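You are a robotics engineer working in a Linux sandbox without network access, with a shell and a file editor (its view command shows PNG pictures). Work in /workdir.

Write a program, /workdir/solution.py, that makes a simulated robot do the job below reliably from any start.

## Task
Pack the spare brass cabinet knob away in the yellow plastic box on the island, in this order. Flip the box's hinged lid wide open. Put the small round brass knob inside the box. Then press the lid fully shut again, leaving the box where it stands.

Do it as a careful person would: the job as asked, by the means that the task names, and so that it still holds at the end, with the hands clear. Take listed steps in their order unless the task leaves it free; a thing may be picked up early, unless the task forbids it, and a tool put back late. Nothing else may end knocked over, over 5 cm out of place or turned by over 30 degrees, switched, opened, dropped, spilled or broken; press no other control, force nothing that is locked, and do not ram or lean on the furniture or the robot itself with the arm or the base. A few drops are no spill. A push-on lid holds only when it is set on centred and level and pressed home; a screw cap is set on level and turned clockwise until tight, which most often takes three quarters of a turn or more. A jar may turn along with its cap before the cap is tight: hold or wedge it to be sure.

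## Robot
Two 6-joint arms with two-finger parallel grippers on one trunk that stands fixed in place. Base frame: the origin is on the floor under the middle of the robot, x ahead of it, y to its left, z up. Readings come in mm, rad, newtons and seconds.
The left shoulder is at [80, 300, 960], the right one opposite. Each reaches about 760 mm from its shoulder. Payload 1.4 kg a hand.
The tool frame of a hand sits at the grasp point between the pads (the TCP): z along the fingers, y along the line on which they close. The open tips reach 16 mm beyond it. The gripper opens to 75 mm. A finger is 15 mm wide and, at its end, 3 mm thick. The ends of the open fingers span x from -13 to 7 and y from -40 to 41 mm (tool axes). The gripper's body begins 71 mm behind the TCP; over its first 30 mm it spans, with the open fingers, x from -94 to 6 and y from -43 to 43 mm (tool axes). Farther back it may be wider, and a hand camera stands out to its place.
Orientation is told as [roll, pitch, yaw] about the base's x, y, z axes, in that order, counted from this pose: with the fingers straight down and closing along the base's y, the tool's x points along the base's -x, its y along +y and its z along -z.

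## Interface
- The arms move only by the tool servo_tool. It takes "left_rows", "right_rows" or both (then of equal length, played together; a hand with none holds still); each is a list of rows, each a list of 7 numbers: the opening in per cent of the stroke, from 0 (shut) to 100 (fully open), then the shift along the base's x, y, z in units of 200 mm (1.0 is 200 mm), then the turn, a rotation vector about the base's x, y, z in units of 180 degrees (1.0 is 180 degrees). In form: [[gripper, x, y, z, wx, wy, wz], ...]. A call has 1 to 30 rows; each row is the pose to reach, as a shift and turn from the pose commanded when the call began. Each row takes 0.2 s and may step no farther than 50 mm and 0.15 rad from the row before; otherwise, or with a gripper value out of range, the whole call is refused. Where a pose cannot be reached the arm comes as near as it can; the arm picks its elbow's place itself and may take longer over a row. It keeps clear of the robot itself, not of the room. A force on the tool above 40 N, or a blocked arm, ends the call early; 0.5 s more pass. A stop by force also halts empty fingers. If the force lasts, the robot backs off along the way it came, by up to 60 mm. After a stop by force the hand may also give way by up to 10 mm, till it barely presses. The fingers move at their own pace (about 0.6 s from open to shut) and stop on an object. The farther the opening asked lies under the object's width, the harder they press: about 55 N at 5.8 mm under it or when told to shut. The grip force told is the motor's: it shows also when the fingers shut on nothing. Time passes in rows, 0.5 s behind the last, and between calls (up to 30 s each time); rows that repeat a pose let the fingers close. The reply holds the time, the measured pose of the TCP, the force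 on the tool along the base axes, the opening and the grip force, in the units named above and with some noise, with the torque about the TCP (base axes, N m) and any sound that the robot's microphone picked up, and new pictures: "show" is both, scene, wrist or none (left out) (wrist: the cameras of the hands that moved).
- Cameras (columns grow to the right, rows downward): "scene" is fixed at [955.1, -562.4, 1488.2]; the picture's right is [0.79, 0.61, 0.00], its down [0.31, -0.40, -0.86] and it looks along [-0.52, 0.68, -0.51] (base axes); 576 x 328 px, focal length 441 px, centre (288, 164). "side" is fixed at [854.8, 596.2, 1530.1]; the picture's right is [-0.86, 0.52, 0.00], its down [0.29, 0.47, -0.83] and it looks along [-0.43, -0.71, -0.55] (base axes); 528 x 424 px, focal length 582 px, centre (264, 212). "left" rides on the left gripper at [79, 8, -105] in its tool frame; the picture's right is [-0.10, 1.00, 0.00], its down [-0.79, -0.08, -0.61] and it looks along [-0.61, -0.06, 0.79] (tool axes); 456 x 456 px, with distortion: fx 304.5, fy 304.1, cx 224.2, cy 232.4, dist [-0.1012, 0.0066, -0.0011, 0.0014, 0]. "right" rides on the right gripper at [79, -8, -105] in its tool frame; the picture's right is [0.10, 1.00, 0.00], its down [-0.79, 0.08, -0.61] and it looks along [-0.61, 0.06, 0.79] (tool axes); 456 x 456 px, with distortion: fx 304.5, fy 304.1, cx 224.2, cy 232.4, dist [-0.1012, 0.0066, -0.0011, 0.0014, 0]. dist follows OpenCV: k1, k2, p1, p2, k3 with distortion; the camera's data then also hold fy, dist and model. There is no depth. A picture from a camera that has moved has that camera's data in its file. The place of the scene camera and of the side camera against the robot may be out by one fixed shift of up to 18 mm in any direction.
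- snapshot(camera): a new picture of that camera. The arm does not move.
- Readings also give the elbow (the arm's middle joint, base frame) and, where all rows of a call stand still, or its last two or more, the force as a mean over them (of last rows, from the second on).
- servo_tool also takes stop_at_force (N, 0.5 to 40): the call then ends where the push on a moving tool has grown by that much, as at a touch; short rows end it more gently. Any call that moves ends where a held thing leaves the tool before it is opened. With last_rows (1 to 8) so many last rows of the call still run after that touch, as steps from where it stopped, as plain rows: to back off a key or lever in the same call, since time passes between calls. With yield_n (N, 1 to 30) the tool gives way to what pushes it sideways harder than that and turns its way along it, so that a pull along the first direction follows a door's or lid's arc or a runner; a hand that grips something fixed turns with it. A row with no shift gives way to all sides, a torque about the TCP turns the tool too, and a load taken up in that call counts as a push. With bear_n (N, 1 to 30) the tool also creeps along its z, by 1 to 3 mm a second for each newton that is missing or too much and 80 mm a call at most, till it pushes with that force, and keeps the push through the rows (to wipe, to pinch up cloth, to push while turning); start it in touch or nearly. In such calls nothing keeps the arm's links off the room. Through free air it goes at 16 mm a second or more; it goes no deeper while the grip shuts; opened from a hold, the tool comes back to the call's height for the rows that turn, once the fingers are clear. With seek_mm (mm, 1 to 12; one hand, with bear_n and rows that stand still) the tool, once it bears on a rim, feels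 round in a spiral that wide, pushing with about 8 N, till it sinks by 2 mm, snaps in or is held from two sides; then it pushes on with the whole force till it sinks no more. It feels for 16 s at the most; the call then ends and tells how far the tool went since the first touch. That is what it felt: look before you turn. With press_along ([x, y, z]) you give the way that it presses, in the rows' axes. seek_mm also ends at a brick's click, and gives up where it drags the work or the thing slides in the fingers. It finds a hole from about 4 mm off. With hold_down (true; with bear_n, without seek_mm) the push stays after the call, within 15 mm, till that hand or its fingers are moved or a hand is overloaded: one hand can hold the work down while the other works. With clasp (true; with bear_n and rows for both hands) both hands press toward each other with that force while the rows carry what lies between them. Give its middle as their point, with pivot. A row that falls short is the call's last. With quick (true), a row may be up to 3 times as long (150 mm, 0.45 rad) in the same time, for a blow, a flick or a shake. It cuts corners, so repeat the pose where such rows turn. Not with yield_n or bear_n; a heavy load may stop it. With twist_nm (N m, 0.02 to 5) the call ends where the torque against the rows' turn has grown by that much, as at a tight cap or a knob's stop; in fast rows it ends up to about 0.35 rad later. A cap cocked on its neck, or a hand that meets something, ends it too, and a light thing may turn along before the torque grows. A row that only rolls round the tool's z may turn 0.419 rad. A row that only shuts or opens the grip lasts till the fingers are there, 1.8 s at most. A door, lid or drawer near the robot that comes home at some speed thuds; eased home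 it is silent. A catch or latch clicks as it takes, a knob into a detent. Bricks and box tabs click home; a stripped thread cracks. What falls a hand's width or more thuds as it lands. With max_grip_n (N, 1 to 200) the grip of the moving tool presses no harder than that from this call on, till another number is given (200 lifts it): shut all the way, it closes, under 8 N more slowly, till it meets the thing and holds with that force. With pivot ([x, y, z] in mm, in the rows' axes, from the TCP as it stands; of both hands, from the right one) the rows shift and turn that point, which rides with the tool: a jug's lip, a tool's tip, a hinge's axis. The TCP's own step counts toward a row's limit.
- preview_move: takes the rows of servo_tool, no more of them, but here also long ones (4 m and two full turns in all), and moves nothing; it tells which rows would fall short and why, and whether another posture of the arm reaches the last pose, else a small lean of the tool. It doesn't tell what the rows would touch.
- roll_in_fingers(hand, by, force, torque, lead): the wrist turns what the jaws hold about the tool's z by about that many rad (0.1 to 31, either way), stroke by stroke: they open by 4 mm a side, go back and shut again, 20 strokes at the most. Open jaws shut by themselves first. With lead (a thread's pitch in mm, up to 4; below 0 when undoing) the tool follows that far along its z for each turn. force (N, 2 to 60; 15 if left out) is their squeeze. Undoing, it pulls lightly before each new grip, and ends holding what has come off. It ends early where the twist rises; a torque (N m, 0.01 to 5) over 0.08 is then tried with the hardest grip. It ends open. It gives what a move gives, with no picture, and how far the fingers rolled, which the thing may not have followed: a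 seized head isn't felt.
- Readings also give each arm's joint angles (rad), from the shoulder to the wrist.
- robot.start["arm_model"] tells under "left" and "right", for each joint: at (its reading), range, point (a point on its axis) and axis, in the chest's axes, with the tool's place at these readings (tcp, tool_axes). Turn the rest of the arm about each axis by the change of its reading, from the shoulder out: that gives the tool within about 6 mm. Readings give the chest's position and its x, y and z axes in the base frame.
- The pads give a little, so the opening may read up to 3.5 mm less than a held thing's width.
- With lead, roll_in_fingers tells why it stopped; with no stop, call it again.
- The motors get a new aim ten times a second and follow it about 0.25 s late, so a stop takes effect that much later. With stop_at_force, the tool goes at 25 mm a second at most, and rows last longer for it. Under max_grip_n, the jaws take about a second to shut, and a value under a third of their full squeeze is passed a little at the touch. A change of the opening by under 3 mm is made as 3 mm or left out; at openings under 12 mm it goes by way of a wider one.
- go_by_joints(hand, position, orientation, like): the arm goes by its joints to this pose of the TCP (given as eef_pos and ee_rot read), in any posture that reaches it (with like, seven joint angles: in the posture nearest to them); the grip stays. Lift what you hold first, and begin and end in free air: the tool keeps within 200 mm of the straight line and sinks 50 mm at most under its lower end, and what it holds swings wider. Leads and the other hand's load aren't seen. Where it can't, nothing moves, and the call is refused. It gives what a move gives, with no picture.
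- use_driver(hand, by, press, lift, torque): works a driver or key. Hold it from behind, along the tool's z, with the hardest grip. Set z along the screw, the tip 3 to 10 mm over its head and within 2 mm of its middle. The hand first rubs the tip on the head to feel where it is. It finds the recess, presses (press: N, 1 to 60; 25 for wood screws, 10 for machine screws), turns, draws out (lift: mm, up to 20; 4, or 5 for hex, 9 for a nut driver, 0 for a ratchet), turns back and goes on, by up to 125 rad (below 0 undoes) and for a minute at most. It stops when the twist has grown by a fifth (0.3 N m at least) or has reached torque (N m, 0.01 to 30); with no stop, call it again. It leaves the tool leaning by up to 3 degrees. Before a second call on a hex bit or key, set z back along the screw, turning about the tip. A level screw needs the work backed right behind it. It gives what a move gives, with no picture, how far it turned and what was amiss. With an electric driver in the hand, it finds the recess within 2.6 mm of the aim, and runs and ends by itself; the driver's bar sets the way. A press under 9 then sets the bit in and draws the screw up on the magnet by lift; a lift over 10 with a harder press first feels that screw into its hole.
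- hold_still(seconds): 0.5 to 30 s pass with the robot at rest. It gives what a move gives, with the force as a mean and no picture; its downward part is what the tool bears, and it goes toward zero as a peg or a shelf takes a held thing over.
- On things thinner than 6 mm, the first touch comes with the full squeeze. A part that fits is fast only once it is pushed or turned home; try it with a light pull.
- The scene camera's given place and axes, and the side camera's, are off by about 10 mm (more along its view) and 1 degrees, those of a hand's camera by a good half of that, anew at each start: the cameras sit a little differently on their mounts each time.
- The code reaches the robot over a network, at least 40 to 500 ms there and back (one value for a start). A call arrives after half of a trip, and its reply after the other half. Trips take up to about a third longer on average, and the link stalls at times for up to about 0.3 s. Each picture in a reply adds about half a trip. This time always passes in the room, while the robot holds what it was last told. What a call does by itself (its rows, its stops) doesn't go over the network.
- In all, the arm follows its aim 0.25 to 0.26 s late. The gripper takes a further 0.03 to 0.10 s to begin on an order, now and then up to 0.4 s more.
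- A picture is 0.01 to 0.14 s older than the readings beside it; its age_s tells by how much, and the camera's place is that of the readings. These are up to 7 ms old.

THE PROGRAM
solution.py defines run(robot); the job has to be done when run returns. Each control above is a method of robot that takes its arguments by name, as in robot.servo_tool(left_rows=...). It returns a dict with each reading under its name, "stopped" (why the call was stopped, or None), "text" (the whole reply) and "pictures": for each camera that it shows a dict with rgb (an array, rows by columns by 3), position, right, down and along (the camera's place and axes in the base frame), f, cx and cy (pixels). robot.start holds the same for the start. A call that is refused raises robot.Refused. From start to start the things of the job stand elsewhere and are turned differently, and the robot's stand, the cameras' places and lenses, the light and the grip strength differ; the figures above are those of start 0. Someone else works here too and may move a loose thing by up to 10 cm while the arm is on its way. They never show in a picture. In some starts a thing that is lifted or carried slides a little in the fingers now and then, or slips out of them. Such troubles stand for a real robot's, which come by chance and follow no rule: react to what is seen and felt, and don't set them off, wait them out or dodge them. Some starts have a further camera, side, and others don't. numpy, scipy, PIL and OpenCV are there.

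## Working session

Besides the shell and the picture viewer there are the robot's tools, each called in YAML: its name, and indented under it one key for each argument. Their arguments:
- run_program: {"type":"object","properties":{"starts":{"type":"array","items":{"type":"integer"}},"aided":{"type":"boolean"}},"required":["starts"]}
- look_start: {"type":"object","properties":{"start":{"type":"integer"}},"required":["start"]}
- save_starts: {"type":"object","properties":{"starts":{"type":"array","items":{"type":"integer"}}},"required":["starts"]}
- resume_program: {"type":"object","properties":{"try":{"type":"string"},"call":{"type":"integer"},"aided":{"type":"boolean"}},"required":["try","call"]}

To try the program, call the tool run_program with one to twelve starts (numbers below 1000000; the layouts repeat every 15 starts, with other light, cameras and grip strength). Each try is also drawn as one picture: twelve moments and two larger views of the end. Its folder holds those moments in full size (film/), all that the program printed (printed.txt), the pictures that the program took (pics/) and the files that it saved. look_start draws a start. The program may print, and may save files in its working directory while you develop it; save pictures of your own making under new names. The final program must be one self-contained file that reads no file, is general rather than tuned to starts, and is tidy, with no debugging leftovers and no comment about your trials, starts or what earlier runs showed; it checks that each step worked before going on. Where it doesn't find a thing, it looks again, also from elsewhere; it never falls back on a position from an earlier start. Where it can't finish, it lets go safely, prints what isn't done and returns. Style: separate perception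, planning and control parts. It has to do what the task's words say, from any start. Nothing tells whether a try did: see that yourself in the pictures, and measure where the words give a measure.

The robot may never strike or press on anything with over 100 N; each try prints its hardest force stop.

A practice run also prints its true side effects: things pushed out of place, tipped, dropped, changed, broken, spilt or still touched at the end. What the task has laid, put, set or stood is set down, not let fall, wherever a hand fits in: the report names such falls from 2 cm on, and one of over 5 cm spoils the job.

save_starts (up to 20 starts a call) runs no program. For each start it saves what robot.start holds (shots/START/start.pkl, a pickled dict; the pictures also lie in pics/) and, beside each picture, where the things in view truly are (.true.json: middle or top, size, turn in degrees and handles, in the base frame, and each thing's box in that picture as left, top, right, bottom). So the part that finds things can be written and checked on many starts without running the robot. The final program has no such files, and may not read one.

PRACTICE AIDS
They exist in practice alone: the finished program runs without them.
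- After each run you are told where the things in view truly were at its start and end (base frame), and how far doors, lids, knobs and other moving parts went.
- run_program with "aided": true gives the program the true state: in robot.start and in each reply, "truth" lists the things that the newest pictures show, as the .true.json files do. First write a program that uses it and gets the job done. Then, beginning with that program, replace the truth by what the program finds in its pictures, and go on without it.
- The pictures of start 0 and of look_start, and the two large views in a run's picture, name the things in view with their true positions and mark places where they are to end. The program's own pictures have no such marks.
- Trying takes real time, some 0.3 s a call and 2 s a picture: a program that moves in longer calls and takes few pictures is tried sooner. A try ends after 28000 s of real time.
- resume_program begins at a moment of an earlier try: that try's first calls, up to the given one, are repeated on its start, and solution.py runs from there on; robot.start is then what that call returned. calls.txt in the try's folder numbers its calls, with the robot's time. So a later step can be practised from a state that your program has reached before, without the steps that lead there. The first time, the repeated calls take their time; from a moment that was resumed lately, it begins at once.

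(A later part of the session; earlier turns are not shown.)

```bash
cd /workdir; cat dev/per.py
```

```text
import cv2
import numpy as np
from scipy.ndimage import gaussian_filter, map_coordinates
from scipy.spatial.transform import Rotation as Rot


def unit(v):
    return v / np.maximum(np.linalg.norm(v, axis=-1, keepdims=True), 1e-12)


def turn(rotvec):
    return Rot.from_rotvec(rotvec).as_matrix()


class Pose:
    """A rigid placement: points map as R @ x + p."""

    def __init__(self, R=np.eye(3), p=(0, 0, 0)):
        self.R, self.p = np.array(R, float), np.array(p, float)

    def __matmul__(self, other):
        if isinstance(other, Pose):
            return Pose(self.R @ other.R, self.R @ other.p + self.p)
        return np.asarray(other, float) @ self.R.T + self.p

    def inv(self):
        return Pose(self.R.T, -self.R.T @ self.p)

    def shifted(self, d):
        return Pose(self.R, self.p + d)


# Box frame: origin under the middle, x toward the lip, y along the hinge, z up.
HALF_DEPTH, HALF_LENGTH, CORNER, SEAM_Z = 69.0, 105.0, 25.3, 44.6
HINGE = np.array([-71.0, 0.0, 44.0])
BASE_PROFILE = [(0, 12), (2, 6.7), (6, 5.1), (43.5, 0)]
LID_PROFILE = [(45.5, 0), (68, 2.6), (70.8, 5), (72.6, 8), (74, 12), (75.1, 18)]


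def ring(z, inset, n=9):
    r = max(CORNER - 0.15 * inset, 2)
    t = np.linspace(0, np.pi / 2, n)
    return np.vstack([np.c_[sx * (HALF_DEPTH - inset - r) + r * np.cos(t + k * np.pi / 2),
                            sy * (HALF_LENGTH - inset - r) + r * np.sin(t + k * np.pi / 2), np.full(n, z)]
                      for k, (sx, sy) in enumerate([(1, 1), (-1, 1), (-1, -1), (1, -1)])])


def resample(loop, step):
    """Evenly spaced points on a closed polygon, and the polygon's direction at each."""
    loop = np.vstack([loop, loop[:1]])
    s = np.r_[0, np.cumsum(np.linalg.norm(np.diff(loop, axis=0), axis=1))]
    t = np.arange(0, s[-1], step)
    k = np.searchsorted(s, t, side="right") - 1
    d = unit(loop[k + 1] - loop[k])
    return loop[k] + d * (t - s[k])[:, None], d


BASE = np.vstack([ring(*level) for level in BASE_PROFILE])
LID = np.vstack([ring(*level) for level in LID_PROFILE])
SEAM, SEAM_DIR = resample(ring(SEAM_Z, 0, 13), 3.5)


def lid_pose(angle):
    R = turn([0, -angle, 0])
    return Pose(R, HINGE - R @ HINGE)


class Picture:
    """A picture with its lens, its place and the colour maps that the finders use."""

    def __init__(self, data):
        self.rgb = np.asarray(data["rgb"])
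        axes = np.array([data["right"], data["down"], data["along"]], float).T
        self.place = Pose(Rot.from_matrix(axes).as_matrix(), data["position"])
        self.f = np.array([data["f"], data.get("fy", data["f"])], float)
        self.centre = np.array([data["cx"], data["cy"]], float) - 0.5
        self.dist = np.array(data.get("dist", np.zeros(5)), float)
        self.size = np.array(self.rgb.shape[1::-1])
        self.colour = cv2.GaussianBlur(self.rgb.astype(np.float32), (0, 0), 0.6)
        r, g, b = np.moveaxis(cv2.GaussianBlur(self.colour, (0, 0), 0.6) + 6, -1, 0)
        self.yellow = (g - b - 1.5 * np.maximum(r - g, 0) - 2 * np.maximum(g - r, 0)) / np.maximum(r, g)
        self.chroma = np.stack([np.log(r / g), np.log(b / g), np.log(g)], -1)
        self.light = np.log(self.colour[..., :2].mean(-1) + 8)
        self.hidden = np.zeros(self.rgb.shape[:2], np.uint8)

    def pixels(self, points):
        """Pixels of points given in the camera's frame."""
        u = np.clip(points[..., :2] / np.maximum(points[..., 2:], 5), -20, 20)
        k1, k2, p1, p2 = self.dist[:4]
        x, y = u[..., 0], u[..., 1]
        r2 = np.minimum(x * x + y * y, 2.5)
        d = np.stack([2 * p1 * x * y + p2 * (r2 + 2 * x * x), p1 * (r2 + 2 * y * y) + 2 * p2 * x * y], -1)
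        return (u * (1 + k1 * r2 + k2 * r2 * r2)[..., None] + d) * self.f + self.centre

    def rays(self, pixels):
        """Directions, with unit depth in the camera's frame, of pixels."""
        pixels = np.asarray(pixels, float)
        u = np.concatenate([(pixels - self.centre) / self.f, np.ones(pixels.shape[:-1] + (1,))], -1)
        for _ in range(6):
            u[..., :2] += (pixels - self.pixels(u * 100)) / self.f
        return u

    def sample(self, image, pixels):
        """Values of a map at pixels; NaN outside the picture and behind the gripper."""
        if image.ndim == 3:
            return np.stack([self.sample(image[..., k], pixels) for k in range(image.shape[2])], -1)
        at = [pixels[..., 1], pixels[..., 0]]
        values = map_coordinates(image, at, order=1, cval=np.nan)
        return np.where(map_coordinates(self.hidden, at, order=0) > 0, np.nan, values)

    def fill(self, *outlines):
        mask = np.zeros(self.rgb.shape[:2], np.uint8)
        for outline in outlines:
            cv2.fillPoly(mask, [np.round(outline).astype(np.int32)], 1)
        return mask


def grow(mask, px):
    kernel = cv2.getStructuringElement(cv2.MORPH_ELLIPSE, (2 * abs(int(px)) + 1,) * 2)
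    return (cv2.dilate if px > 0 else cv2.erode)(mask.astype(np.uint8), kernel) > 0


def likeness(pic, inside, outside):
    """For each pixel, the chance that its colour is one of those inside rather than outside."""
    shape = (32, 32, 8)
    cell = (pic.chroma - [-0.3, -2.4, 2.0]) / [1.0, 2.8, 3.7] * shape
    cell = np.clip(cell, 0, np.array(shape) - 1)
    index = np.ravel_multi_index(np.moveaxis(np.round(cell).astype(int), -1, 0), shape)
    a, b = (gaussian_filter(np.bincount(index[m], minlength=np.prod(shape)).reshape(shape) / max(m.sum(), 1), 0.9)
            for m in (inside, outside))
    return map_coordinates((a + 1e-7) / (a + b + 3e-7), np.moveaxis(cell, -1, 0), order=1)


def outline(pic, seen, body, spacing=4):
    """Points and directions, in the body's frame, along the outline of a convex body."""
    X = seen @ body
    body, X = body[X[:, 2] > 8], X[X[:, 2] > 8]
    if len(X) < 4:
        return np.zeros((0, 3)), np.zeros((0, 3))
    hull = cv2.convexHull((1000 * X[:, :2] / X[:, 2:]).astype(np.float32), returnPoints=False)[:, 0]
    return resample(body[hull], spacing * max(np.median(X[:, 2]), 80) / pic.f[0])


def search_lines(pic, X, D, reach):
    """Pixel lines across the edges through points X with directions D (camera frame)."""
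    p = pic.pixels(X)
    t = unit(pic.pixels(X + 0.5 * D) - p)
    normal = np.c_[t[:, 1], -t[:, 0]]
    steps = np.arange(-reach - 4, reach + 4.01, 0.5)
    return p[:, None] + normal[:, None] * steps[None, :, None], normal


def find_borders(pic, chance, X, D, reach):
    """Where the box's colour ends on each search line: pixels, and which lines have such a place."""
    lines, normal = search_lines(pic, X, D, reach)
    c = pic.sample(chance, lines)
    total = np.pad(np.cumsum(np.nan_to_num(c, nan=0.5), 1), ((0, 0), (1, 0)))
    step = (total[:, 8:-9] - total[:, :-17] - total[:, 17:] + total[:, 9:-8]) / 8
    at = (step - 0.2 * np.abs(np.linspace(-1, 1, step.shape[1]))).argmax(1)
    row = np.arange(len(X))
    near = pic.sample(pic.colour, lines[row[:, None], at[:, None] + np.arange(17)])
    inner, outer = near[:, 1:4].mean(1), near[:, -4:-1].mean(1)
    d = (inner - outer)[:, None]
    share = np.clip(((near[:, 2:-2] - outer[:, None]) * d).sum(2) / ((d * d).sum(2) + 1e-6), 0, 1)
    found = lines[row, at + 8] + normal * (0.5 * share.sum(1) - 3.25)[:, None]
    return found, (step[row, at] > 0.5) & np.isfinite(found).all(1), np.isfinite(c[:, c.shape[1] // 2])


def find_dark_line(pic, chance, X, D, reach):
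    """Where a thin dark line on the box crosses each search line."""
    lines, normal = search_lines(pic, X, D, reach)
    light, c = pic.sample(pic.light, lines), pic.sample(chance, lines)
    depth = np.minimum(light[:, 2:-14], light[:, 14:-2]) - light[:, 8:-8]
    depth = np.nan_to_num(depth * (np.minimum(c[:, :-16], c[:, 16:]) > 0.4))
    at = (depth * (1 - 0.4 * np.abs(np.linspace(-1, 1, depth.shape[1])))).argmax(1)
    row = np.arange(len(X))
    a, b, c = (light[row, at + k] for k in (7, 8, 9))
    found = lines[row, at + 8] + normal * np.clip(0.25 * (a - c) / np.maximum(a + c - 2 * b, 1e-6), -0.5, 0.5)[:, None]
    return found, (depth[row, at] > 0.05) & np.isfinite(found).all(1)


class Fit:
    def __init__(self, pose, angle, support, count, spread):
        self.pose, self.angle, self.support, self.count, self.spread = pose, angle, support, count, spread


def box_edges(pic, seen, angle, reach):
    """Matches the box's outline and seam with the picture: model points, directions, on-lid flags and rays."""
    shut = abs(angle) < 0.01
    parts = [(Pose(), np.vstack([BASE, LID]))] if shut else [(Pose(), BASE), (lid_pose(angle), LID)]
    rims = [outline(pic, seen @ place, body) for place, body in parts]
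    masks = [pic.fill(pic.pixels(seen @ place @ rim[0])) if len(rim[0]) else pic.fill() for (place, _), rim in zip(parts, rims)]
    whole, free = np.maximum.reduce(masks), pic.hidden == 0
    inside = grow(whole, -min(reach, 6) - 1) & (pic.yellow > (0.1 if reach > 6 else 0.0)) & free
    outside = grow(whole, reach + 40) & ~grow(whole, min(reach, 8) + 1) & (pic.yellow < 0.16) & free
    if inside.sum() < 30:
        return None
    chance = likeness(pic, inside, outside)
    matches, tried = [], 0
    for k, ((place, _), (P, D)) in enumerate(zip(parts, rims)):
        if not shut and len(P):
            keep = pic.sample(grow(masks[1 - k], 3).astype(float), pic.pixels(seen @ place @ P)) == 0
            P, D = P[keep], D[keep]
        if len(P):
            found, good, visible = find_borders(pic, chance, seen @ place @ P, D @ (seen @ place).R.T, reach)
            matches.append((P[good], D[good], np.full(good.sum(), k == 1), found[good]))
            tried += visible.sum()
    if shut and np.linalg.norm(seen.p) / pic.f[0] < 1.5:
        X = seen @ SEAM
        facing = -(unit(X) * (np.cross(SEAM_DIR, [0, 0, 1]) @ seen.R.T)).sum(1) > 0.25
        if facing.any():
            found, good = find_dark_line(pic, chance, X[facing], SEAM_DIR[facing] @ seen.R.T, reach)
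            good &= np.abs(SEAM[facing, 1]) > 40
            matches.append((SEAM[facing][good], SEAM_DIR[facing][good], np.zeros(good.sum(), bool), found[good]))
            tried += good.sum()
    if not matches:
        return None
    P, D, on_lid, found = (np.concatenate(part) for part in zip(*matches))
    return P, D, on_lid, pic.rays(found), tried


def fit_box(pic, guess, angle=0.0, shift=15.0, tilt=0.05, yaw=0.1, swing=0.0, reaches=(30, 18, 10, 6, 4, 3)):
    """Refines the box's pose (and, with swing, the lid's angle). shift, tilt, yaw, swing: how unsure the guess is."""
    sigma = np.array([shift, shift, shift, tilt, tilt, yaw, max(swing, 1e-6)])
    x, start, fit = np.zeros(7), pic.place.inv() @ guess, None

    def seen(x):
        return start @ Pose(turn(x[3:6]), x[:3])

    def misses(x):
        lid = lid_pose(angle + x[6])
        X = seen(x) @ np.where(on_lid[:, None], lid @ P, P)
        plane = np.cross(X, np.where(on_lid[:, None], D @ lid.R.T, D) @ seen(x).R.T)
        return pic.f[0] * (plane * rays).sum(1) / np.linalg.norm(plane[:, :2], axis=1)

    for reach in reaches:
        edges = box_edges(pic, seen(x), angle + x[6], reach)
        if edges is None or len(edges[0]) < 12:
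            return None
        P, D, on_lid, rays, tried = edges
        for scale in np.array([1, 0.6, 0.4, 0.25, 0.2]) * reach:
            r = misses(x)
            J = np.stack([(misses(x + 1e-3 * d) - r) / 1e-3 for d in np.diag(sigma)], 1)
            w = 0.5 / (1 + (r / scale) ** 2) ** 2 / max(scale, 0.8) ** 2
            H = J.T @ (J * w[:, None]) + np.eye(7)
            x -= sigma * np.linalg.solve(H, J.T @ (w * r) + x / sigma)
        count = int((np.abs(misses(x)) < 1.2).sum())
        fit = Fit(pic.place @ seen(x), angle + x[6], count / max(tried, 1), count, sigma * np.sqrt(np.diag(np.linalg.inv(H))))
    return fit


# Tool frame: the outline of a finger as (x, distance from its pad, z).
FINGER_EDGE = np.array([(6.5, 21.9, -45), (6.5, 9, -14.3), (6.5, 3, 16), (6.5, 1.1, 16), (-6.2, 0.1, 16), (-48, 1.9, -35)])


def mount(side):
    """The hand camera's nominal place in the tool frame; side is +1 on the left hand, -1 on the right."""
    axes = np.array([[-0.097 * side, 0.995, 0], [-0.787, -0.077 * side, -0.612], [-0.609, -0.059 * side, 0.791]])
    return Pose(Rot.from_matrix(axes.T).as_matrix(), [79, 7.7 * side, -105])


def finger_edges(width):
    """Points and directions along the outlines of both fingers, in the tool frame."""
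    P, D = resample(FINGER_EDGE, 1.0)
    n = int(np.linalg.norm(np.diff(FINGER_EDGE, axis=0), axis=1).sum())
    P, D = P[:n] + [0, width / 2, 0], D[:n]
    return np.vstack([P, P * [1, -1, 1]]), np.vstack([D, D * [1, -1, 1]])


def find_mount(pics, side, width):
    """The camera's true place in the tool frame, from the outline of the fingers in its pictures."""
    pic, (P, D), nominal = pics[0], finger_edges(width), mount(side)
    gx, gy = (np.concatenate([cv2.Sobel(np.log(p.colour + 12), cv2.CV_32F, *d) / 8 for p in pics], -1) for d in ((1, 0), (0, 1)))
    X, D = nominal.inv() @ P, D @ nominal.R
    normal = search_lines(pic, X, D, 0)[1]
    sector = np.round(np.arctan2(normal[:, 1], normal[:, 0]) % np.pi / (np.pi / 12)).astype(int) % 12
    edge = np.stack([np.minimum(np.abs(gx * np.cos(a) + gy * np.sin(a)), 0.2).mean(-1) for a in np.arange(12) * np.pi / 12])

    def strength(maps, x):
        px = pic.pixels(X[None] + x[:, None, :3] + np.cross(x[:, None, 3:] / 300, X[None]))
        return map_coordinates(maps, [np.broadcast_to(sector, px.shape[:2]), px[..., 1], px[..., 0]], order=1).mean(1)

    best = np.zeros(6)
    for span, n, blur in ((18, 25, 1.5), (2.4, 9, 0.7), (0.6, 7, 0.5)):
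        grid = np.stack(np.meshgrid(*[np.linspace(-span, span, n)] * 3), -1).reshape(-1, 3)
        maps = gaussian_filter(edge, (0, blur, blur))
        for trial in (np.c_[grid, 0 * grid], np.linspace(-8, 8, 33)[:, None] * np.eye(6)[5]):
            best = (best + trial)[strength(maps, best + trial).argmax()]
    return nominal @ Pose(turn(best[3:] / 300), best[:3]).inv(), strength(edge, best[None])[0] / edge.mean()


def gripper_mask(pic, camera, width):
    """The part of a hand camera's picture that its own gripper covers."""
    finger = FINGER_EDGE[:-1].tolist() + [(-48, 0, -35), (-94, 0, -62), (6.5, 0, -75), (6.5, 26, -75), (6.5, 26, -52)]
    finger = np.array(finger) + [0, width / 2, 0]
    mask = pic.fill(*(pic.pixels(camera.inv() @ (finger * [1, s, 1])) for s in (1, -1)))
    mask[int(pic.pixels(camera.inv() @ np.array([6.5, 0, -58]))[1]) - 15:] = 1
    return grow(mask, 4).astype(np.uint8)
```

```bash
cd /workdir; cat dev/ctl.py; cat dev/xl.py
```

```text
JOINTS = [0, 1, 3, 4, 5, 6]
DOWN = np.diag([-1.0, 1.0, -1.0])
FRICTION = np.array([5, 11, 11, 8, 8, 4]) * 1e-3
STIFFNESS = np.array([80, 80, 80, 10, 10, 10.0])


def spin(axis, angle):
    K = np.array([[0, -axis[2], axis[1]], [axis[2], 0, -axis[0]], [-axis[1], axis[0], 0]])
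    return np.eye(3) + np.sin(angle) * K + (1 - np.cos(angle)) * K @ K


def rotvec(R):
    return Rot.from_matrix(R).as_rotvec()


def aim(heading, tilt, roll=0.0):
    """Tool axes that lean by tilt from straight down toward heading, rolled about the fingers (degrees)."""
    return Rot.from_euler("ZY", [heading, -tilt], degrees=True).as_matrix() @ DOWN @ turn([0, 0, np.radians(roll)])


class Arm:
    """Kinematics of one arm."""

    def __init__(self, start, name):
        model, chest = start["arm_model"][name], np.array(start["chest position"])
        self.home, self.limits = np.array(model["at"])[JOINTS], np.array(model["range"])[JOINTS]
        self.points, self.axes = np.array(model["point"])[JOINTS] + chest, unit(np.array(model["axis"])[JOINTS])
        self.tool = Pose(Rot.from_matrix(np.array(model["tool_axes"]).T).as_matrix(), model["tcp"] + chest)

    def chain(self, q):
        """The tool's pose, and a point on each joint's axis and its direction."""
        R, t, points, axes = np.eye(3), np.zeros(3), [], []
        for point, axis, angle in zip(self.points, self.axes, q - self.home):
            points.append(R @ point + t)
            axes.append(R @ axis)
            R = R @ spin(axis, angle)
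            t = points[-1] - R @ point
        return Pose(R, t) @ self.tool, np.array(points), np.array(axes)

    def forward(self, q):
        return self.chain(q)[0]

    def solve(self, goal, q=None, margin=0.03, rounds=40):
        """Joint angles nearest to a pose, and by how much they miss it (mm, a radian counting as 200)."""
        q = self.home if q is None else q
        low, high = self.limits[:, 0] + margin, self.limits[:, 1] - margin
        for _ in range(rounds):
            pose, points, axes = self.chain(q)
            error = np.r_[goal.p - pose.p, 200 * rotvec(goal.R @ pose.R.T)]
            if np.linalg.norm(error) < 0.05:
                break
            J = np.vstack([np.cross(axes, pose.p - points).T, 200 * axes.T])
            for _ in range(2):
                dq = np.linalg.solve(J.T @ J + 50 * np.eye(6), J.T @ error)
                J = J * ~(((q <= low) & (dq < 0)) | ((q >= high) & (dq > 0)))
            q = np.clip(q + dq * min(1, 0.4 / (np.abs(dq).max() + 1e-9)), low, high)
        return q, np.linalg.norm(error)


def between(a, b, step, angle=0.1):
    """Poses on the straight way from a to b, without a."""
    w = rotvec(b.R @ a.R.T)
    n = int(max(1, np.ceil(np.linalg.norm(b.p - a.p) / step), np.ceil(np.linalg.norm(w) / angle)))
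    return [Pose(turn(w * k / n) @ a.R, a.p + (b.p - a.p) * k / n) for k in range(1, n + 1)]


class Hand:
    """Moves one arm, leading each joint by what its friction holds back."""

    def __init__(self, robot, name):
        self.robot, self.name, self.side = robot, name, 1 if name == "left" else -1
        self.arm, self.camera = Arm(robot.start, name), mount(self.side)
        self.read(robot.start)
        self.command, self.goal, self.lead, self.opening = self.pose, self.q, np.zeros(6), 75.0

    def read(self, reply):
        self.reply = reply
        self.q = np.array(reply[self.name + "_joint angles"])[JOINTS]
        self.pose = Pose(Rot.from_euler("xyz", reply[self.name + "_ee_rot"]).as_matrix() @ DOWN, reply[self.name + "_eef_pos"])
        self.width = reply[self.name + "_gripper_width"]

    def send(self, poses, openings, **options):
        """Plays poses as they are. False where the robot stopped early."""
        steps = []
        for pose, opening in zip(poses, openings):
            steps += [(p, opening) for p in between(steps[-1][0] if steps else self.command, pose, 45, 0.14)]
        for first in range(0, len(steps), 30):
            part = steps[first:first + 30]
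            rows = [[float(np.clip(opening / 0.75, 0, 100)), *((pose.p - self.command.p) / 200).tolist(),
                     *(rotvec(pose.R @ self.command.R.T) / np.pi).tolist()] for pose, opening in part]
            self.read(self.robot.servo_tool(**{self.name + "_rows": rows}, **options))
            self.command, self.opening = part[-1]
            if self.reply["stopped"]:
                self.command, self.goal, self.lead = self.pose, self.q, np.zeros(6)
                return False
        return True

    def follow(self, path, opening=None, **options):
        """Runs through a list of joint angles."""
        poses = []
        for q in path:
            self.lead = np.clip(self.lead + 6 * (q - self.goal), -FRICTION, FRICTION)
            self.goal = q
            poses.append(self.arm.forward(np.clip(q + self.lead, *(self.arm.limits + [0.005, -0.005]).T)))
        return self.send(poses, np.broadcast_to(self.opening if opening is None else opening, len(poses)), **options)

    def track(self, poses, **options):
        path = [self.goal]
        for pose in poses:
            path.append(self.arm.solve(pose, path[-1])[0])
        return self.follow(path[1:], **options)

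    def line(self, pose, step=15, **options):
        return self.track(between(self.arm.forward(self.goal), pose, step, step / 200), **options)

    def swing(self, q, **options):
        """Goes to q on a straight line in the joints, easing in and out."""
        a, b = self.arm.forward(self.goal), self.arm.forward(q)
        n = int(max(np.linalg.norm(b.p - a.p) / 28, np.abs(q - self.goal).max() / 0.085)) + 2
        return self.follow([self.goal + (q - self.goal) * (1 - np.cos(np.pi * k / n)) / 2 for k in range(1, n + 1)], **options)

    def settle(self, pose, within=1.0, tries=3):
        """Trims the command in free air until the reading is at pose."""
        for _ in range(tries):
            if np.linalg.norm(pose.p - self.pose.p) < within and np.linalg.norm(rotvec(pose.R @ self.pose.R.T)) < 0.012:
                break
            self.goal = self.arm.solve(pose, self.q)[0]
            miss, held = self.goal - self.q, self.arm.solve(self.command, self.q, 0)[0] - self.q
            self.lead = np.where((np.abs(miss) > 0.0015) & (held * np.sign(miss) < 0.7 * FRICTION), 0.9 * FRICTION * np.sign(miss), held)
            target = self.arm.forward(self.goal + self.lead)
            poses = between(self.command, target, max(np.linalg.norm(target.p - self.command.p) / 2.9, 1))
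            self.send(poses, [self.opening] * len(poses))

    def grip(self, opening, **options):
        return self.send([self.command] * 2, [opening] * 2, **options)

    def look(self):
        """A picture from this hand's camera, placed by the calibrated mount."""
        reply = self.robot.snapshot(camera=self.name)
        pic = Picture(reply["pictures"][self.name])
        pic.place, pic.hidden = self.pose @ self.camera, gripper_mask(pic, self.camera, self.width)
        return pic


FINGER = [(16, -6.5, 3), (8, -14, 4.5), (0, -22, 6), (-14, -38, 9), (-35, -60, 17), (-52, -94, 25)]


def hand_shape(side, width):
    """The hand as balls in the tool frame: centres and radii."""
    balls = [(x, s * (width / 2 + y), z, 0) for z, back, thick in FINGER
             for x in np.linspace(back, 6.5, 2 + int((6 - back) // 25)) for y in (0, thick) for s in (1, -1)]
    balls += [(x, y, z, 0) for x in np.linspace(-94, 6, 5) for y in (-43, -20, 0, 20, 43) for z in (-86, -62)]
    balls += [(-44, 0, z, 31) for z in (-100, -125, -150, -175)]
    balls += [(77, 8 * side, -115, 17)] + [(x, 8 * side, -120, 6) for x in (10, 30, 50)]
    balls = np.array(balls, float)
    return balls[:, :3], balls[:, 3]


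def shell_distance(P, low, high):
    """Distance of points from the part of the shut box between two heights."""
    d = np.abs(P[..., :2]) - [HALF_DEPTH - CORNER, HALF_LENGTH - CORNER]
    out = np.linalg.norm(np.maximum(d, 0), axis=-1) + np.minimum(d.max(-1), 0) - CORNER + 0.125 * np.abs(np.clip(P[..., 2], low, high) - SEAM_Z)
    up = np.abs(P[..., 2] - (low + high) / 2) - (high - low) / 2
    return np.hypot(np.maximum(out, 0), np.maximum(up, 0)) + np.minimum(np.maximum(out, up), 0)


def push_lead(hand, q, force, point):
    """How far the joints must be sent beyond q for a tool point to push with this force."""
    pose, points, axes = hand.arm.chain(q)
    return np.cross(axes, pose @ point - points) @ force / 1000 / STIFFNESS


def together(plans, **options):
    """Plays lists of poses, of equal length, on several hands at once: {hand: (poses, openings)}."""
    n = len(next(iter(plans.values()))[0])
    for first in range(0, n, 30):
        rows = {}
        for hand, (poses, openings) in plans.items():
            openings = np.broadcast_to(openings, n)
            rows[hand.name + "_rows"] = [[float(np.clip(o / 0.75, 0, 100)), *((p.p - hand.command.p) / 200).tolist(),
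                                          *(rotvec(p.R @ hand.command.R.T) / np.pi).tolist()] for p, o in zip(poses[first:first + 30], openings[first:first + 30])]
            hand.command, hand.opening = poses[first:first + 30][-1], openings[first:first + 30][-1]
        reply = hand.robot.servo_tool(**rows, **options)
        for hand in plans:
            hand.read(reply)
        if reply["stopped"]:
            for hand in plans:
                hand.command, hand.goal, hand.lead = hand.pose, hand.q, np.zeros(6)
            return False
    return True


import pickle
np.set_printoptions(suppress=True,precision=1,linewidth=200)
def things(r):
    t=r.get('truth') or []
    if isinstance(t,dict): t=t['things']
    return {x['name']:x for x in t}
def tbox(r):
    b=things(r)['lunch box'];return Pose(turn([0,0,np.radians(b['yaw']-90)]),b['centre'][:2]+[890.])
def tr(r):
    T=things(r);o=''
    if 'lunch box' in T: b=T['lunch box'];o+=f" box {b['centre']} {b['yaw']} tilt {b['tilt']}"
    if 'lunch box lid' in T: o+=f" lid {T['lunch box lid']['now']}"
    return o
def extra(r): return [ln[:200] for ln in r['text'].split('\n') if not ln.startswith(('left_','right_','chest','t:','left joints','right joints'))]
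def pry_R(tilt,psi,lean,s):
    """box frame; psi heading off the inward normal; closing line leans outward by lean (deg); s=+1: tool y up"""
    t,p=np.radians([tilt,psi]);z=np.array([-np.sin(t)*np.cos(p),np.sin(t)*np.sin(p),-np.cos(t)])
    e1=unit(np.cross(z,[0,0,1]));e2=np.cross(e1,z);ro=np.radians(np.arange(-85,85,0.25));d=np.cos(ro)[:,None]*e2+np.sin(ro)[:,None]*e1
    k=np.argmin(np.abs(np.degrees(np.arctan2(d[:,0],d[:,2]))-lean)+0.2*np.abs(ro));d=d[k]
    return np.array([np.cross(s*d,z),s*d,z]).T
def tips(T,w):
    """innermost corner of lower and upper fingertip, outer faces"""
    s=np.sign(T.R[2,1]);o=[]
    for y in (-s*(w/2+3),s*(w/2+3)):
        P=T@np.array([[6.5,y,16],[-6.5,y,16]]);o.append(P[P[:,0].argmin()])
    return np.array(o)
class X:
    def __init__(s,robot,name):
        s.H=Hand(robot,name);s.box=tbox(robot.start);s.angle=0;s.n=0;s.first=True
    def begin(s):
        H=s.H;H.line(Pose(aim(0,20),H.pose.p+[-20,0,130]),step=30)
        pic=Picture(H.robot.snapshot(camera=H.name)['pictures'][H.name]);H.camera,q=find_mount([pic],H.side,H.width);print('mount',(mount(H.side).inv()@H.camera).p,q)
    def see(s,tag='',**k):
        H=s.H;pic=H.look();F=fit_box(pic,s.box,s.angle,**k) if s.first else fit_box(pic,s.box,s.angle,reaches=(20,10,6,4,3),**k);s.first=False;s.n+=1
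        if F is None: print(s.n,tag,'NO FIT',tr(H.reply));return
        s.box=F.pose;s.angle=F.angle;T=s.box.inv()@H.pose;d=T.R[:,1]*np.sign(T.R[2,1])
        print(s.n,tag,'w',H.width,'tips',*tips(T,H.width),'lean %.1f'%np.degrees(np.arctan2(d[0],d[2])),'sup %.2f'%F.support,F.count,'sd',F.spread[:3],'ang %.1f'%np.degrees(F.angle),'err',s.box.R.T@(H.pose.p-H.arm.forward(H.goal).p),'g',H.reply[H.name+'_finger_force'],tr(H.reply),H.reply['stopped'] or '',*extra(H.reply))
    def at(s,R,w,upper=None,lower=None):
        t=tips(Pose(R),w)
        return s.box@Pose(R,np.array(upper)-t[1] if upper is not None else np.array(lower)-t[0])
LIP=np.array([75.,46.5])
def wall(z): return 69-0.136*(43.5-z)
def roll_pry(sig,eps,pitch,w,yb=15,gap=1.0):
    """pose in box frame with B touching the lip; returns pose, A, B (tool points)"""
    e,p=np.radians([eps,pitch]);d=unit(np.array([0.136*np.sin(e)+gap/(w+6),sig*np.cos(e),np.sin(e)]))
    nn=unit(np.array([1,0,0])-d*d[0]);up=np.cross(nn,d)*sig;z=-np.cos(p)*nn-np.sin(p)*up;xx=-np.sin(p)*nn+np.cos(p)*up
    y=np.cross(z,xx);s=np.sign(y@d);R=np.array([xx,y,z]).T
    A=np.array([6.5,-s*(w/2+1.5),16]);B=np.array([6.5,s*(w/2+1.5),16])
    e1=R@np.array([0,0.19*s,-1]);slope=e1[2]/e1[0];zb=42
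    for _ in range(4):
        za=zb+(R@(A-B))[2];xb=wall(za)-(R@(A-B))[0];zb=LIP[1]-slope*(LIP[0]-xb)-1.5*np.sin(e)
    return Pose(R,np.array([xb,-sig*yb,zb])-R@B),A,B,np.degrees(np.arctan(slope))
def margin(arm,q): return np.min(np.minimum(q-arm.limits[:,0],arm.limits[:,1]-q))
def backstop(y,target,N=20):
    B=y.H;P,r=hand_shape(B.side,0);best=None
    for hd in range(-60,61,10):
      for tt in range(25,85,5):
        for ro in range(-180,180,30):
            Rb=aim(hd,tt,ro);W=P@Rb.T;k=np.where(P[:,2]==16)[0];k=k[W[k,0].argmax()];T=Pose(Rb,np.array(target)-W[k]);W=T@P
            if (W[:,2]-r).min()<25 or (shell_distance(W,0,75)-r)[P[:,2]<-10].min()<8: continue
            q,e=B.arm.solve(y.box@T,rounds=15)
            if e>1: continue
            q2=q+push_lead(B,q,y.box.R@[N,0,-0.3*N],P[k]);m=min(margin(B.arm,q),margin(B.arm,q2))
            sc=min(m,0.25)-0.3*np.abs(q2-q).max()+0.1*Rb[2,0]
            if best is None or sc>best[0]: best=(sc,hd,tt,ro,T,P[k])
    print(best[:4]);return best[4:]
def topstop(y,target,F,other=None):
    B=y.H;P,r=hand_shape(B.side,0);best=None
    for hd in range(-180,180,15):
      for tt in range(5,76,5):
        for ro in range(-180,180,45):
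            Rb=aim(hd,tt,ro);W=P@Rb.T;k=np.where(P[:,2]==16)[0];k=k[W[k,2].argmin()];T=Pose(Rb,np.array(target)-W[k]);W=T@P
            if (W[:,2]-r).min()<35 or (shell_distance(W,0,75)-r)[P[:,2]<-10].min()<8: continue
            if other is not None and (np.linalg.norm(W[:,None]-other[0][None],axis=2)-r[:,None]-other[1]).min()<35: continue
            if (y.box.R@Rb)[0,2]<-0.3: continue
            q,e=B.arm.solve(y.box@T,rounds=12)
            if e>1: continue
            q2=q+push_lead(B,q,y.box.R@F,P[k]);m=min(margin(B.arm,q),margin(B.arm,q2))
            sc=min(m,0.15)-0.3*np.linalg.norm(q2-q)
            if best is None or sc>best[0]: best=(sc,hd,tt,ro,T,P[k])
    print(best[:4]);return best[4:]
def wrench(H,pt):
    qc=H.arm.solve(H.command,H.q,0)[0];pose,P,A=H.arm.chain(H.q);J=np.vstack([np.cross(A,pose@pt-P).T/1000,A.T])
    tau=STIFFNESS*(qc-H.q);w=1/(STIFFNESS*FRICTION)
    return np.linalg.lstsq(J[:3].T*w[:,None],tau*w,rcond=None)[0]
def lowtip(R,w,side):
    pts,r=hand_shape(side,w);k=np.where(pts[:,2]==16)[0];W=pts@R.T;return pts[k[W[k,2].argmin()]]
def glide(H,g,n=2,**k):
    ps=between(H.command,g,12,0.05)+[g]*n;H.send(ps,[H.opening]*len(ps),**k)
```

```bash
cd /workdir; ls start0/pics; cat shots/0/pics/000_scene.true.json | head -80; ls runs/017_start6; cat runs/017_start6/printed.txt | head -60; cat dev/e14.py
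```

```text
000_left.json
000_left.png
000_right.json
000_right.png
000_scene.json
000_scene.png
000_side.json
000_side.png
{"time_s": 0.0, "things": [{"name": "lunch box lid", "centre": [599.0, 82.0, 957.0], "handles": [[557.0, 137.0, 940.0]], "moves": "turns", "axis": [0.79, 0.61, 0.0], "pivot": [644.0, 24.0, 934.0], "now": -0.0, "shut_open": [0.0, 105.0], "box": [288, 195, 392, 244]}, {"name": "brass cabinet knob", "centre": [683.0, -89.0, 903.0], "size": [32.0, 32.0, 26.0], "yaw": 7.0, "tilt": 0, "foot_top_z": [890.0, 916.0], "box": [318, 291, 335, 311]}, {"name": "lunch box", "centre": [601.0, 80.0, 911.0], "size": [210.0, 138.0, 43.0], "yaw": -143.0, "tilt": 0, "foot_top_z": [890.0, 933.0], "box": [289, 239, 392, 258]}, {"name": "shelf edge with loose banding", "centre": [810.0, 350.0, 899.0], "size": [260.0, 100.0, 19.0], "yaw": 90.0, "tilt": 0, "foot_top_z": [890.0, 909.0], "box": [433, 179, 513, 253]}, {"name": "undrilled drawer front", "centre": [840.0, -320.0, 899.0], "size": [330.0, 150.0, 19.0], "yaw": 88.0, "tilt": 0, "foot_top_z": [890.0, 909.0]}]}calls.txt
film
film.png
pics
printed.txt
solution.py
mount [ 4.6 -7.1  5.2] 6.852506878299614
mount [-1.3 -6.8 -1. ] 6.617847922556259
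1 far w 0.0 tips [127.7   9.3 119.7] [125.3  14.8 119.7] lean -89.6 sup 0.99 230 sd [0.3 0.1 0.1] ang 0.0 err [-1.7 -0.6 -0.4] g 39.9  box [515.0, 65.0, 911.0] -163.0 tilt 0 lid -0.0 
1 far w 0.0 tips [-92.3 129.4 109.2] [-97.3 126.1 109.4] lean -88.1 sup 0.80 165 sd [0.3 0.5 0.3] ang 0.0 err [ 1.1  0.4 -0. ] g 40.6  box [515.0, 65.0, 911.0] -163.0 tilt 0 lid -0.0 
pin [-0.2  0.2  0.2] [ 20.  -49.9  71.8]  box [515.0, 65.0, 912.0] -163.0 tilt 0 lid -0.0
lid 30 0 [-29.2  46.7  67.7] [-3.4 52.  67.9] [ 2.4  0.9 -6.3] 0/0:-0.08 3/0:0.14 3/0:0.29 4/0:0.44 13/3:0.46 26/13:0.37 stops so far: 1
lid 45 0 [-28.6  48.8  68. ] [-5.9 58.3 68.6] [ 3.1 -0.  -6.9] 0/0:-0.02 3/0:0.12 4/0:0.27 4/0:0.41 16/8:0.42 23/13:0.45 stops so far: 1
lid 45 10 [-28.8  48.3  68. ] [-6.8 57.7 68.1] [ 3.2 -0.2 -7.1] 0/0:-0.03 3/0:0.14 3/0:0.29 5/0:0.42 16/9:0.40 22/13:0.45 stops so far: 1
lid 45 -25 [-43.7  84.3  24. ] [-17.1  89.9  25.1] [ 1.7 -0.9 -1.7] 0/0:0.13 7/0:0.37 15/0:0.45 19/2:0.70 27/5:0.98 stops so far: 1
lid 35 90 [-44.3  73.7  29.6] [-18.9  79.2  32.8] [ 1.3 -0.5 -1.7] 0/0:0.25 5/0:0.53 11/0:0.53 18/0:0.63 25/0:0.79 stops so far: 1
lid 50 90 [-44.6  78.6  17. ] [-20.8  89.3  21.3] [ 2.3 -1.9 -2.6] 0/0:0.46 4/0:0.69 10/0:0.80 17/0:0.79 24/0:0.90 stops so far: 1
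def run(robot):
    x=X(robot,'left');H=x.H;x.begin();y=X(robot,'right');B=y.H;y.begin();B.grip(0);H.grip(0)
    c=tbox(robot.start).p
    H.swing(H.arm.solve(Pose(aim(-50,45),c+[-60,130,130]))[0]);x.see('far')
    B.swing(B.arm.solve(Pose(aim(50,45),c+[-100,-130,130]))[0]);y.see('far')
    R=x.box.R.T@aim(-50,55);pt=lowtip(R,0,1);T=x.box@Pose(R,np.array([20,-55,75])-R@pt)
    H.line(T.shifted([0,0,40]));H.line(T.shifted([0,0,-3]),step=6);q=H.goal;glide(H,H.arm.forward(q+push_lead(H,q,np.array([0,0,-25]),pt)));print('pin',wrench(H,pt),x.box.inv()@H.pose@pt,tr(H.reply))
    def test(R,P,tag):
        R=y.box.R.T@R;pt=lowtip(R,0,-1);T=y.box@Pose(R,np.array([-25,45,75])-R@pt);dirn=y.box.R[:,0]
        B.swing(B.arm.solve(T.shifted([0,0,35]))[0]);B.line(T.shifted([0,0,-3]),step=6);q=B.goal
        o=[]
        for f in P*np.array([0,.2,.35,.5,.65,.8,.95,1.1,1.3,1.5]):
            glide(B,B.arm.forward(q+push_lead(B,q,dirn*f+[0,0,-P],pt)),show='wrist' if f==0 else 'none')
            F=y.box.R.T@wrench(B,pt);p=y.box.inv()@B.pose@pt
            if f==0: p0=p;b0=tbox(B.reply).p
            o.append(f'{p[0]-p0[0]:.0f}/{(tbox(B.reply).p-b0)@dirn:.0f}:{-F[0]/F[2]:.2f}')
            if p[0]-p0[0]>22: break
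        print(tag,p0,p,F,*o,*extra(B.reply))
        glide(B,B.pose,0,show='wrist');B.goal=B.q;B.line(B.pose.shifted([0,0,35]))
    for t,ro in [(30,0),(45,0),(45,10),(45,-25),(35,90),(50,90)]: test(aim(50,t,ro),8,f'lid {t} {ro}')
    glide(H,H.pose,0);H.goal=H.q;H.line(H.pose.shifted([0,0,35]))
```

View /workdir/start0/pics/000_side.png

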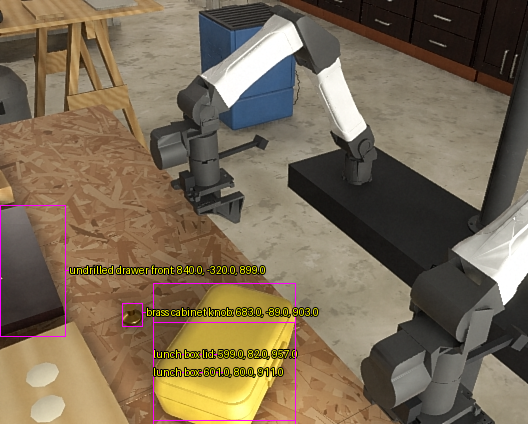

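```bash
cd /workdir; cat dev/e12.py; echo ------; cat runs/015_start6/printed.txt | cut -c1-260; echo -----; cat dev/s2.py; cat dev/vt.py dev/mont.py; tail -5 runs/015_start6/calls.txt | cut -c1-300
```

```text
def run(robot):
    x=X(robot,'left');H=x.H;x.begin();y=X(robot,'right');B=y.H;y.begin()
    w=35;T,A,Bp,_=roll_pry(1,8,46,w,yb=-5);T=T.shifted([0,0,-3])
    H.swing(H.arm.solve(x.box@T.shifted([60,0,70]))[0],opening=w);x.see('far')
    H.line(x.box@T.shifted([35,0,25]));x.see('near')
    P,r=hand_shape(1,w);Tb,ptB=topstop(y,[-45,-25,75],np.array([14,0,-20]),(T@P,r))
    B.swing(B.arm.solve(y.box@Tb.shifted([-20,0,70]))[0],opening=0);y.see('bfar')
    g=y.box@Tb.shifted([0,0,12]);B.line(g);B.settle(g)
    g=x.box@T.shifted([12,0,0]);H.line(g,step=6);H.settle(g);keep=x.box
    B.line(y.box@Tb,step=3);H.line(x.box@T.shifted([1,0,0]),step=2)
    qa,qb=H.goal,B.goal;st=np.zeros(4)
    def show(tag):
        Tm=keep.inv()@H.pose;print(tag,'A',Tm@A,'B',Tm@Bp,'back',y.box.inv()@B.pose@ptB,'F',keep.R.T@H.reply['left_wrist_force'],'M',10*keep.R.T@H.reply['left_wrist_torque'],'Fb',keep.R.T@H.reply['right_wrist_force'],tr(H.reply),*extra(H.reply))
        if np.linalg.norm((Tm@A-T@A)[:2])>20: load(0,st[1],0,0);raise SystemExit
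    def load(*new,**k):
        nonlocal st
        S=np.linspace(st,new,int(np.abs(st-new).max()/1.0)+2)[1:];st=S[-1]
        together({H:([H.arm.forward(qa+push_lead(H,qa,keep.R@[-n,0,-f],A)+push_lead(H,qa,keep.R@[0,0,f+u],Bp)) for n,p,f,u in S],w),B:([B.arm.forward(qb+push_lead(B,qb,y.box.R@[n,0,-p],ptB)) for n,p,f,u in S],0)},**k)
    show('touch');load(0,20,0,0);show('P')
    for N in (4,8,11,14): load(N,20,0,0);show(f'N{N}')
    for F,U in ((3,0),(4,2),(4,5),(6,6),(8,6),(10,6),(12,6),(14,6),(17,6)):
        load(14,20,F,U,show='wrist');show(f'F{F} U{U}')
        if things(H.reply)['lunch box lid']['now']>3.5: break
    load(0,10,st[2],2,show='wrist');show('unloaded');load(0,0,st[2],0)
    B.line(y.box@Tb.shifted([-20,0,50]),show='wrist');print(tr(B.reply))
    H.goal=H.q;H.line(H.pose.shifted(keep.R@[40,0,10]),step=4,show='wrist');print(tr(H.reply))
------
mount [ 4.6 -7.1  5.2] 6.852506878299614
mount [-1.3 -6.8 -1. ] 6.636462192452503
1 far w 35.0 tips [126.3 -33.9  96.3] [128.1   6.6 103.1] lean 14.6 sup 0.90 192 sd [0.2 0.2 0.2] ang 0.0 err [-0.1 -1.   0.1] g 0.1  box [515.0, 65.0, 911.0] -163.0 tilt 0 lid -0.0 
2 near w 35.0 tips [104.4 -36.4  55.7] [105.9   4.2  61.3] lean 14.1 sup 0.88 220 sd [0.2 0.1 0.2] ang 0.0 err [ 0.2  0.3 -1.8] g 0.1  box [515.0, 65.0, 911.0] -163.0 tilt 0 lid -0.0 
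(np.float64(0.07629230877237249), -30, 50, 90)
1 bfar w 0.0 tips [-69.9 -12.8 126. ] [-66.4 -14.7 130.5] lean 37.7 sup 0.64 112 sd [0.5 1.4 1.8] ang 0.0 err [ 1.5 -3.7  7.1] g 36.1  box [515.0, 65.0, 911.0] -163.0 tilt 0 lid -0.0 
touch A [ 68.2 -34.5  33.3] B [69.9  3.1 38.2] back [-44.1 -28.2  94.8] F [ 1.1  4.5 -0.4] M [-0.1  0.4 -0.5] Fb [-0.9  8.2 -2. ]  box [515.0, 65.0, 912.0] -163.0 tilt 0 lid -0.0
P A [ 69.2 -34.9  33.5] B [70.8  2.8 38.4] back [-48.  -22.1  58.8] F [ 0.6 -0.3  0.4] M [ 0.  -0.2 -0.1] Fb [-0.5  2.1 15.4]  box [515.0, 65.0, 912.0] -163.0 tilt 0 lid -0.0
N4 A [ 67.2 -33.1  33.3] B [69.   4.6 38.2] back [-46.2 -23.4  61.4] F [ 2.  -1.3 -0.1] M [-0.4 -0.5  0.5] Fb [-3.9  3.5 17.3]  box [515.0, 65.0, 912.0] -163.0 tilt 0 lid -0.0
N8 A [ 65.7 -31.5  31.9] B [67.5  6.1 37.1] back [-22.3 -15.1  61.9] F [ 5.7 -4.6  0.1] M [ 0.8 -1.2  0.7] Fb [-2.8  0.9 15.8]  box [515.0, 65.0, 912.0] -163.0 tilt 0 lid -0.0
N11 A [ 65.1 -30.8  31.7] B [67.   6.8 36.9] back [-19.3 -16.4  62.5] F [ 8.9 -1.3 -0.7] M [ 0.5 -1.2  1.6] Fb [-4.4  1.6 14.2]  box [515.0, 65.0, 912.0] -163.0 tilt 0 lid -0.0
N14 A [ 58.  -26.   35.6] B [60.8 11.5 40.7] back [-5.3 -9.9 67.5] F [ 9.   4.9 -1.4] M [ 0.6 -1.9  2.1] Fb [-4.6  3.7 14.9]  box [516.0, 59.0, 912.0] -165.0 tilt 0 lid -0.0
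F3 U0 A [ 57.8 -27.   35.5] B [60.4 10.6 40.6] back [-5.5 -7.8 62. ] F [ 8.8 -1.9  0.9] M [ 0.4 -1.9  2.1] Fb [-4.8  3.7 13.7]  box [516.0, 58.0, 912.0] -165.0 tilt 0 lid -0.0
F4 U2 A [ 57.5 -25.6  36.1] B [60.1 12.  41.5] back [-5.4 -7.7 62. ] F [ 9.6  2.3 -2.1] M [-0.5 -2.5  1.5] Fb [-5.4  2.4 14.1]  box [516.0, 58.0, 912.0] -165.0 tilt 0 lid -0.0
F4 U5 A [ 54.2 -23.8  38.2] B [57.2 13.7 43.4] back [-4.5 -5.6 62.4] F [ 8.3 -5.5 -4.8] M [-0.4 -1.6  0.7] Fb [-5.   3.  14.4]  box [516.0, 54.0, 912.0] -164.0 tilt 0 lid -0.0
F6 U6 A [ 53.3 -23.5  38.7] B [56.3 13.9 44.1] back [-4.3 -5.5 62.4] F [ 8.2  2.8 -9.7] M [-2.4 -1.3  1. ] Fb [-4.5  3.5 13.2]  box [516.0, 53.0, 912.0] -164.0 tilt 0 lid -0.0
F8 U6 A [ 53.2 -23.3  38.3] B [56.2 14.2 43.8] back [-4.3 -5.4 62.3] F [ 8.8  2.7 -7.3] M [-2.2 -2.3  0.7] Fb [-5.5  2.4 14.3]  box [516.0, 53.0, 912.0] -164.0 tilt 0 lid -0.0
F10 U6 A [ 53.2 -23.   38.2] B [56.1 14.4 43.9] back [-4.2 -5.3 62.3] F [ 7.6  0.6 -7.6] M [-3.  -2.7  0.1] Fb [-4.8  2.7 14.5]  box [516.0, 53.0, 912.0] -164.0 tilt 0 lid -0.0
F12 U6 A [ 53.4 -22.9  37.9] B [56.3 14.6 43.7] back [-4.1 -5.1 62.3] F [ 7.4  2.2 -6.4] M [-3.1 -2.7  0.1] Fb [-6.4  3.2 14.1]  box [516.0, 53.0, 912.0] -164.0 tilt 0 lid -0.0
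F14 U6 A [ 53.  -22.2  37.7] B [55.8 15.2 43.8] back [-3.9 -4.8 62.3] F [ 8.2  1.3 -6.3] M [-2.8 -3.4  0.1] Fb [-4.8  2.5 14.4]  box [516.0, 52.0, 912.0] -164.0 tilt 0 lid -0.0
F17 U6 A [ 52.3 -21.   37.4] B [54.8 16.4 43.9] back [-4.  -4.4 62.6] F [ 6.8 -0.7 -5.1] M [-3.4 -3.  -0.4] Fb [-4.3  3.2 13.9]  box [516.0, 51.0, 912.0] -163.0 tilt 0 lid -0.0
unloaded A [ 67.2 -22.2  33.6] B [68.  14.7 42.7] back [-32.5 -12.9  58.8] F [-0.6 -2.3 -0.6] M [-0.1  0.4  0. ] Fb [1.4 1.  6.7]  box [522.0, 42.0, 912.0] -163.0 tilt 0 lid -0.0
 box [522.0, 41.0, 912.0] -163.0 tilt 0 lid -0.0
 box [522.0, 41.0, 912.0] -163.0 tilt 0 lid -0.0
-----
import json,types
exec(open('dev/per.py').read()+open('dev/ctl.py').read()+open('dev/xl.py').read())
C=[]
for w in (20,35,50):
  for eps in (8,15,22,30,38,46,54):
    for p in (40,44,48,52,56,60):
        for sig in (1,-1):
            T,A,B,sl=roll_pry(sig,eps,p,w);P,r=hand_shape(1,w);W=T@P
            ct=(W[:,2]-r).min();cb=(shell_distance(W,0,75)-r)[P[:,2]<-10].min()
            if ct>5 and cb>5 and (T@A)[2]>12 and (T@A)[2]<38: C.append((sl,w,eps,p,sig,ct,cb,T,A,B))
C.sort(key=lambda c:c[0])
for c in C[:40:2]: print(np.array(c[:7]),c[7]@c[8])
for s in range(15):
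    d=pickle.load(open(f'shots/{s}/start.pkl','rb'));d['truth']=json.load(open(f'shots/{s}/pics/000_scene.true.json'));b=tbox(d);o=[]
    for h in ('left','right'):
        H=types.SimpleNamespace(arm=Arm(d,h))
        for c in C:
            q,e=H.arm.solve(b@c[7],rounds=15)
            if e>1: continue
            q2=q+push_lead(H,q,b.R@[-16,0,-10],c[8])+push_lead(H,q,b.R@[0,0,10],c[9]);m=min(margin(H.arm,q),margin(H.arm,q2))
            if m>0.08: o.append((h,np.array(c[:6]),round(m,2)));break
    print(s,b.p[:2],round(np.degrees(np.arctan2(b.R[1,0],b.R[0,0]))%360),*o)
import sys,json,glob,pickle,time;sys.path.insert(0,'dev')
from per import *
import per
from mont import mont
np.set_printoptions(suppress=True,precision=2,linewidth=200)
def load(path):
    c=json.load(open(path.replace('.png','.json')));c['rgb']=cv2.imread(path)[...,::-1].copy();return Picture(c)
def tpose(c,yaw): return Pose(turn([0,0,np.radians(yaw-90)]),[c[0],c[1],890])
def draw(pic,pose,angle=0,k=1.,im=None,col=(0,0,255)):
    if im is None: im=cv2.resize(pic.rgb[...,::-1],None,fx=k,fy=k,interpolation=cv2.INTER_CUBIC)
    seen=pic.place.inv()@pose
    for pl,b in ((Pose(),per.BASE),(lid_pose(angle),per.LID)):
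        for p in pic.pixels(seen@pl@outline(pic,seen@pl,b,7)[0]): cv2.circle(im,tuple(((p+.5)*k-.5).round().astype(int).tolist()),1,col,-1)
    p=pic.pixels(seen@lid_pose(angle)@np.array([[72,0,50.]]))[0];cv2.circle(im,tuple(((p+.5)*k-.5).round().astype(int).tolist()),4,(255,0,0),1)
    return im
import sys,cv2,numpy as np
def mont(files,out,cols=3,w=None):
    ims=[cv2.imread(f) if isinstance(f,str) else f for f in files]
    if w: ims=[cv2.resize(i,(w,int(i.shape[0]*w/i.shape[1])),interpolation=cv2.INTER_AREA if w<i.shape[1] else cv2.INTER_CUBIC) for i in ims]
    H=max(i.shape[0] for i in ims);W=max(i.shape[1] for i in ims)
    rows=(len(ims)+cols-1)//cols
    M=np.zeros((rows*H,cols*W,3),np.uint8)
    for k,i in enumerate(ims):
        M[k//cols*H:k//cols*H+i.shape[0],k%cols*W:k%cols*W+i.shape[1]]=i
    cv2.imwrite(out,M)
if __name__=='__main__':
    mont(sys.argv[4:],sys.argv[1],int(sys.argv[2]),int(sys.argv[3]) or None)
34 58.6 s servo_tool
35 62.2 s servo_tool
36 65.2 s servo_tool
37 66.7 s servo_tool
38 69.5 s servo_tool
```

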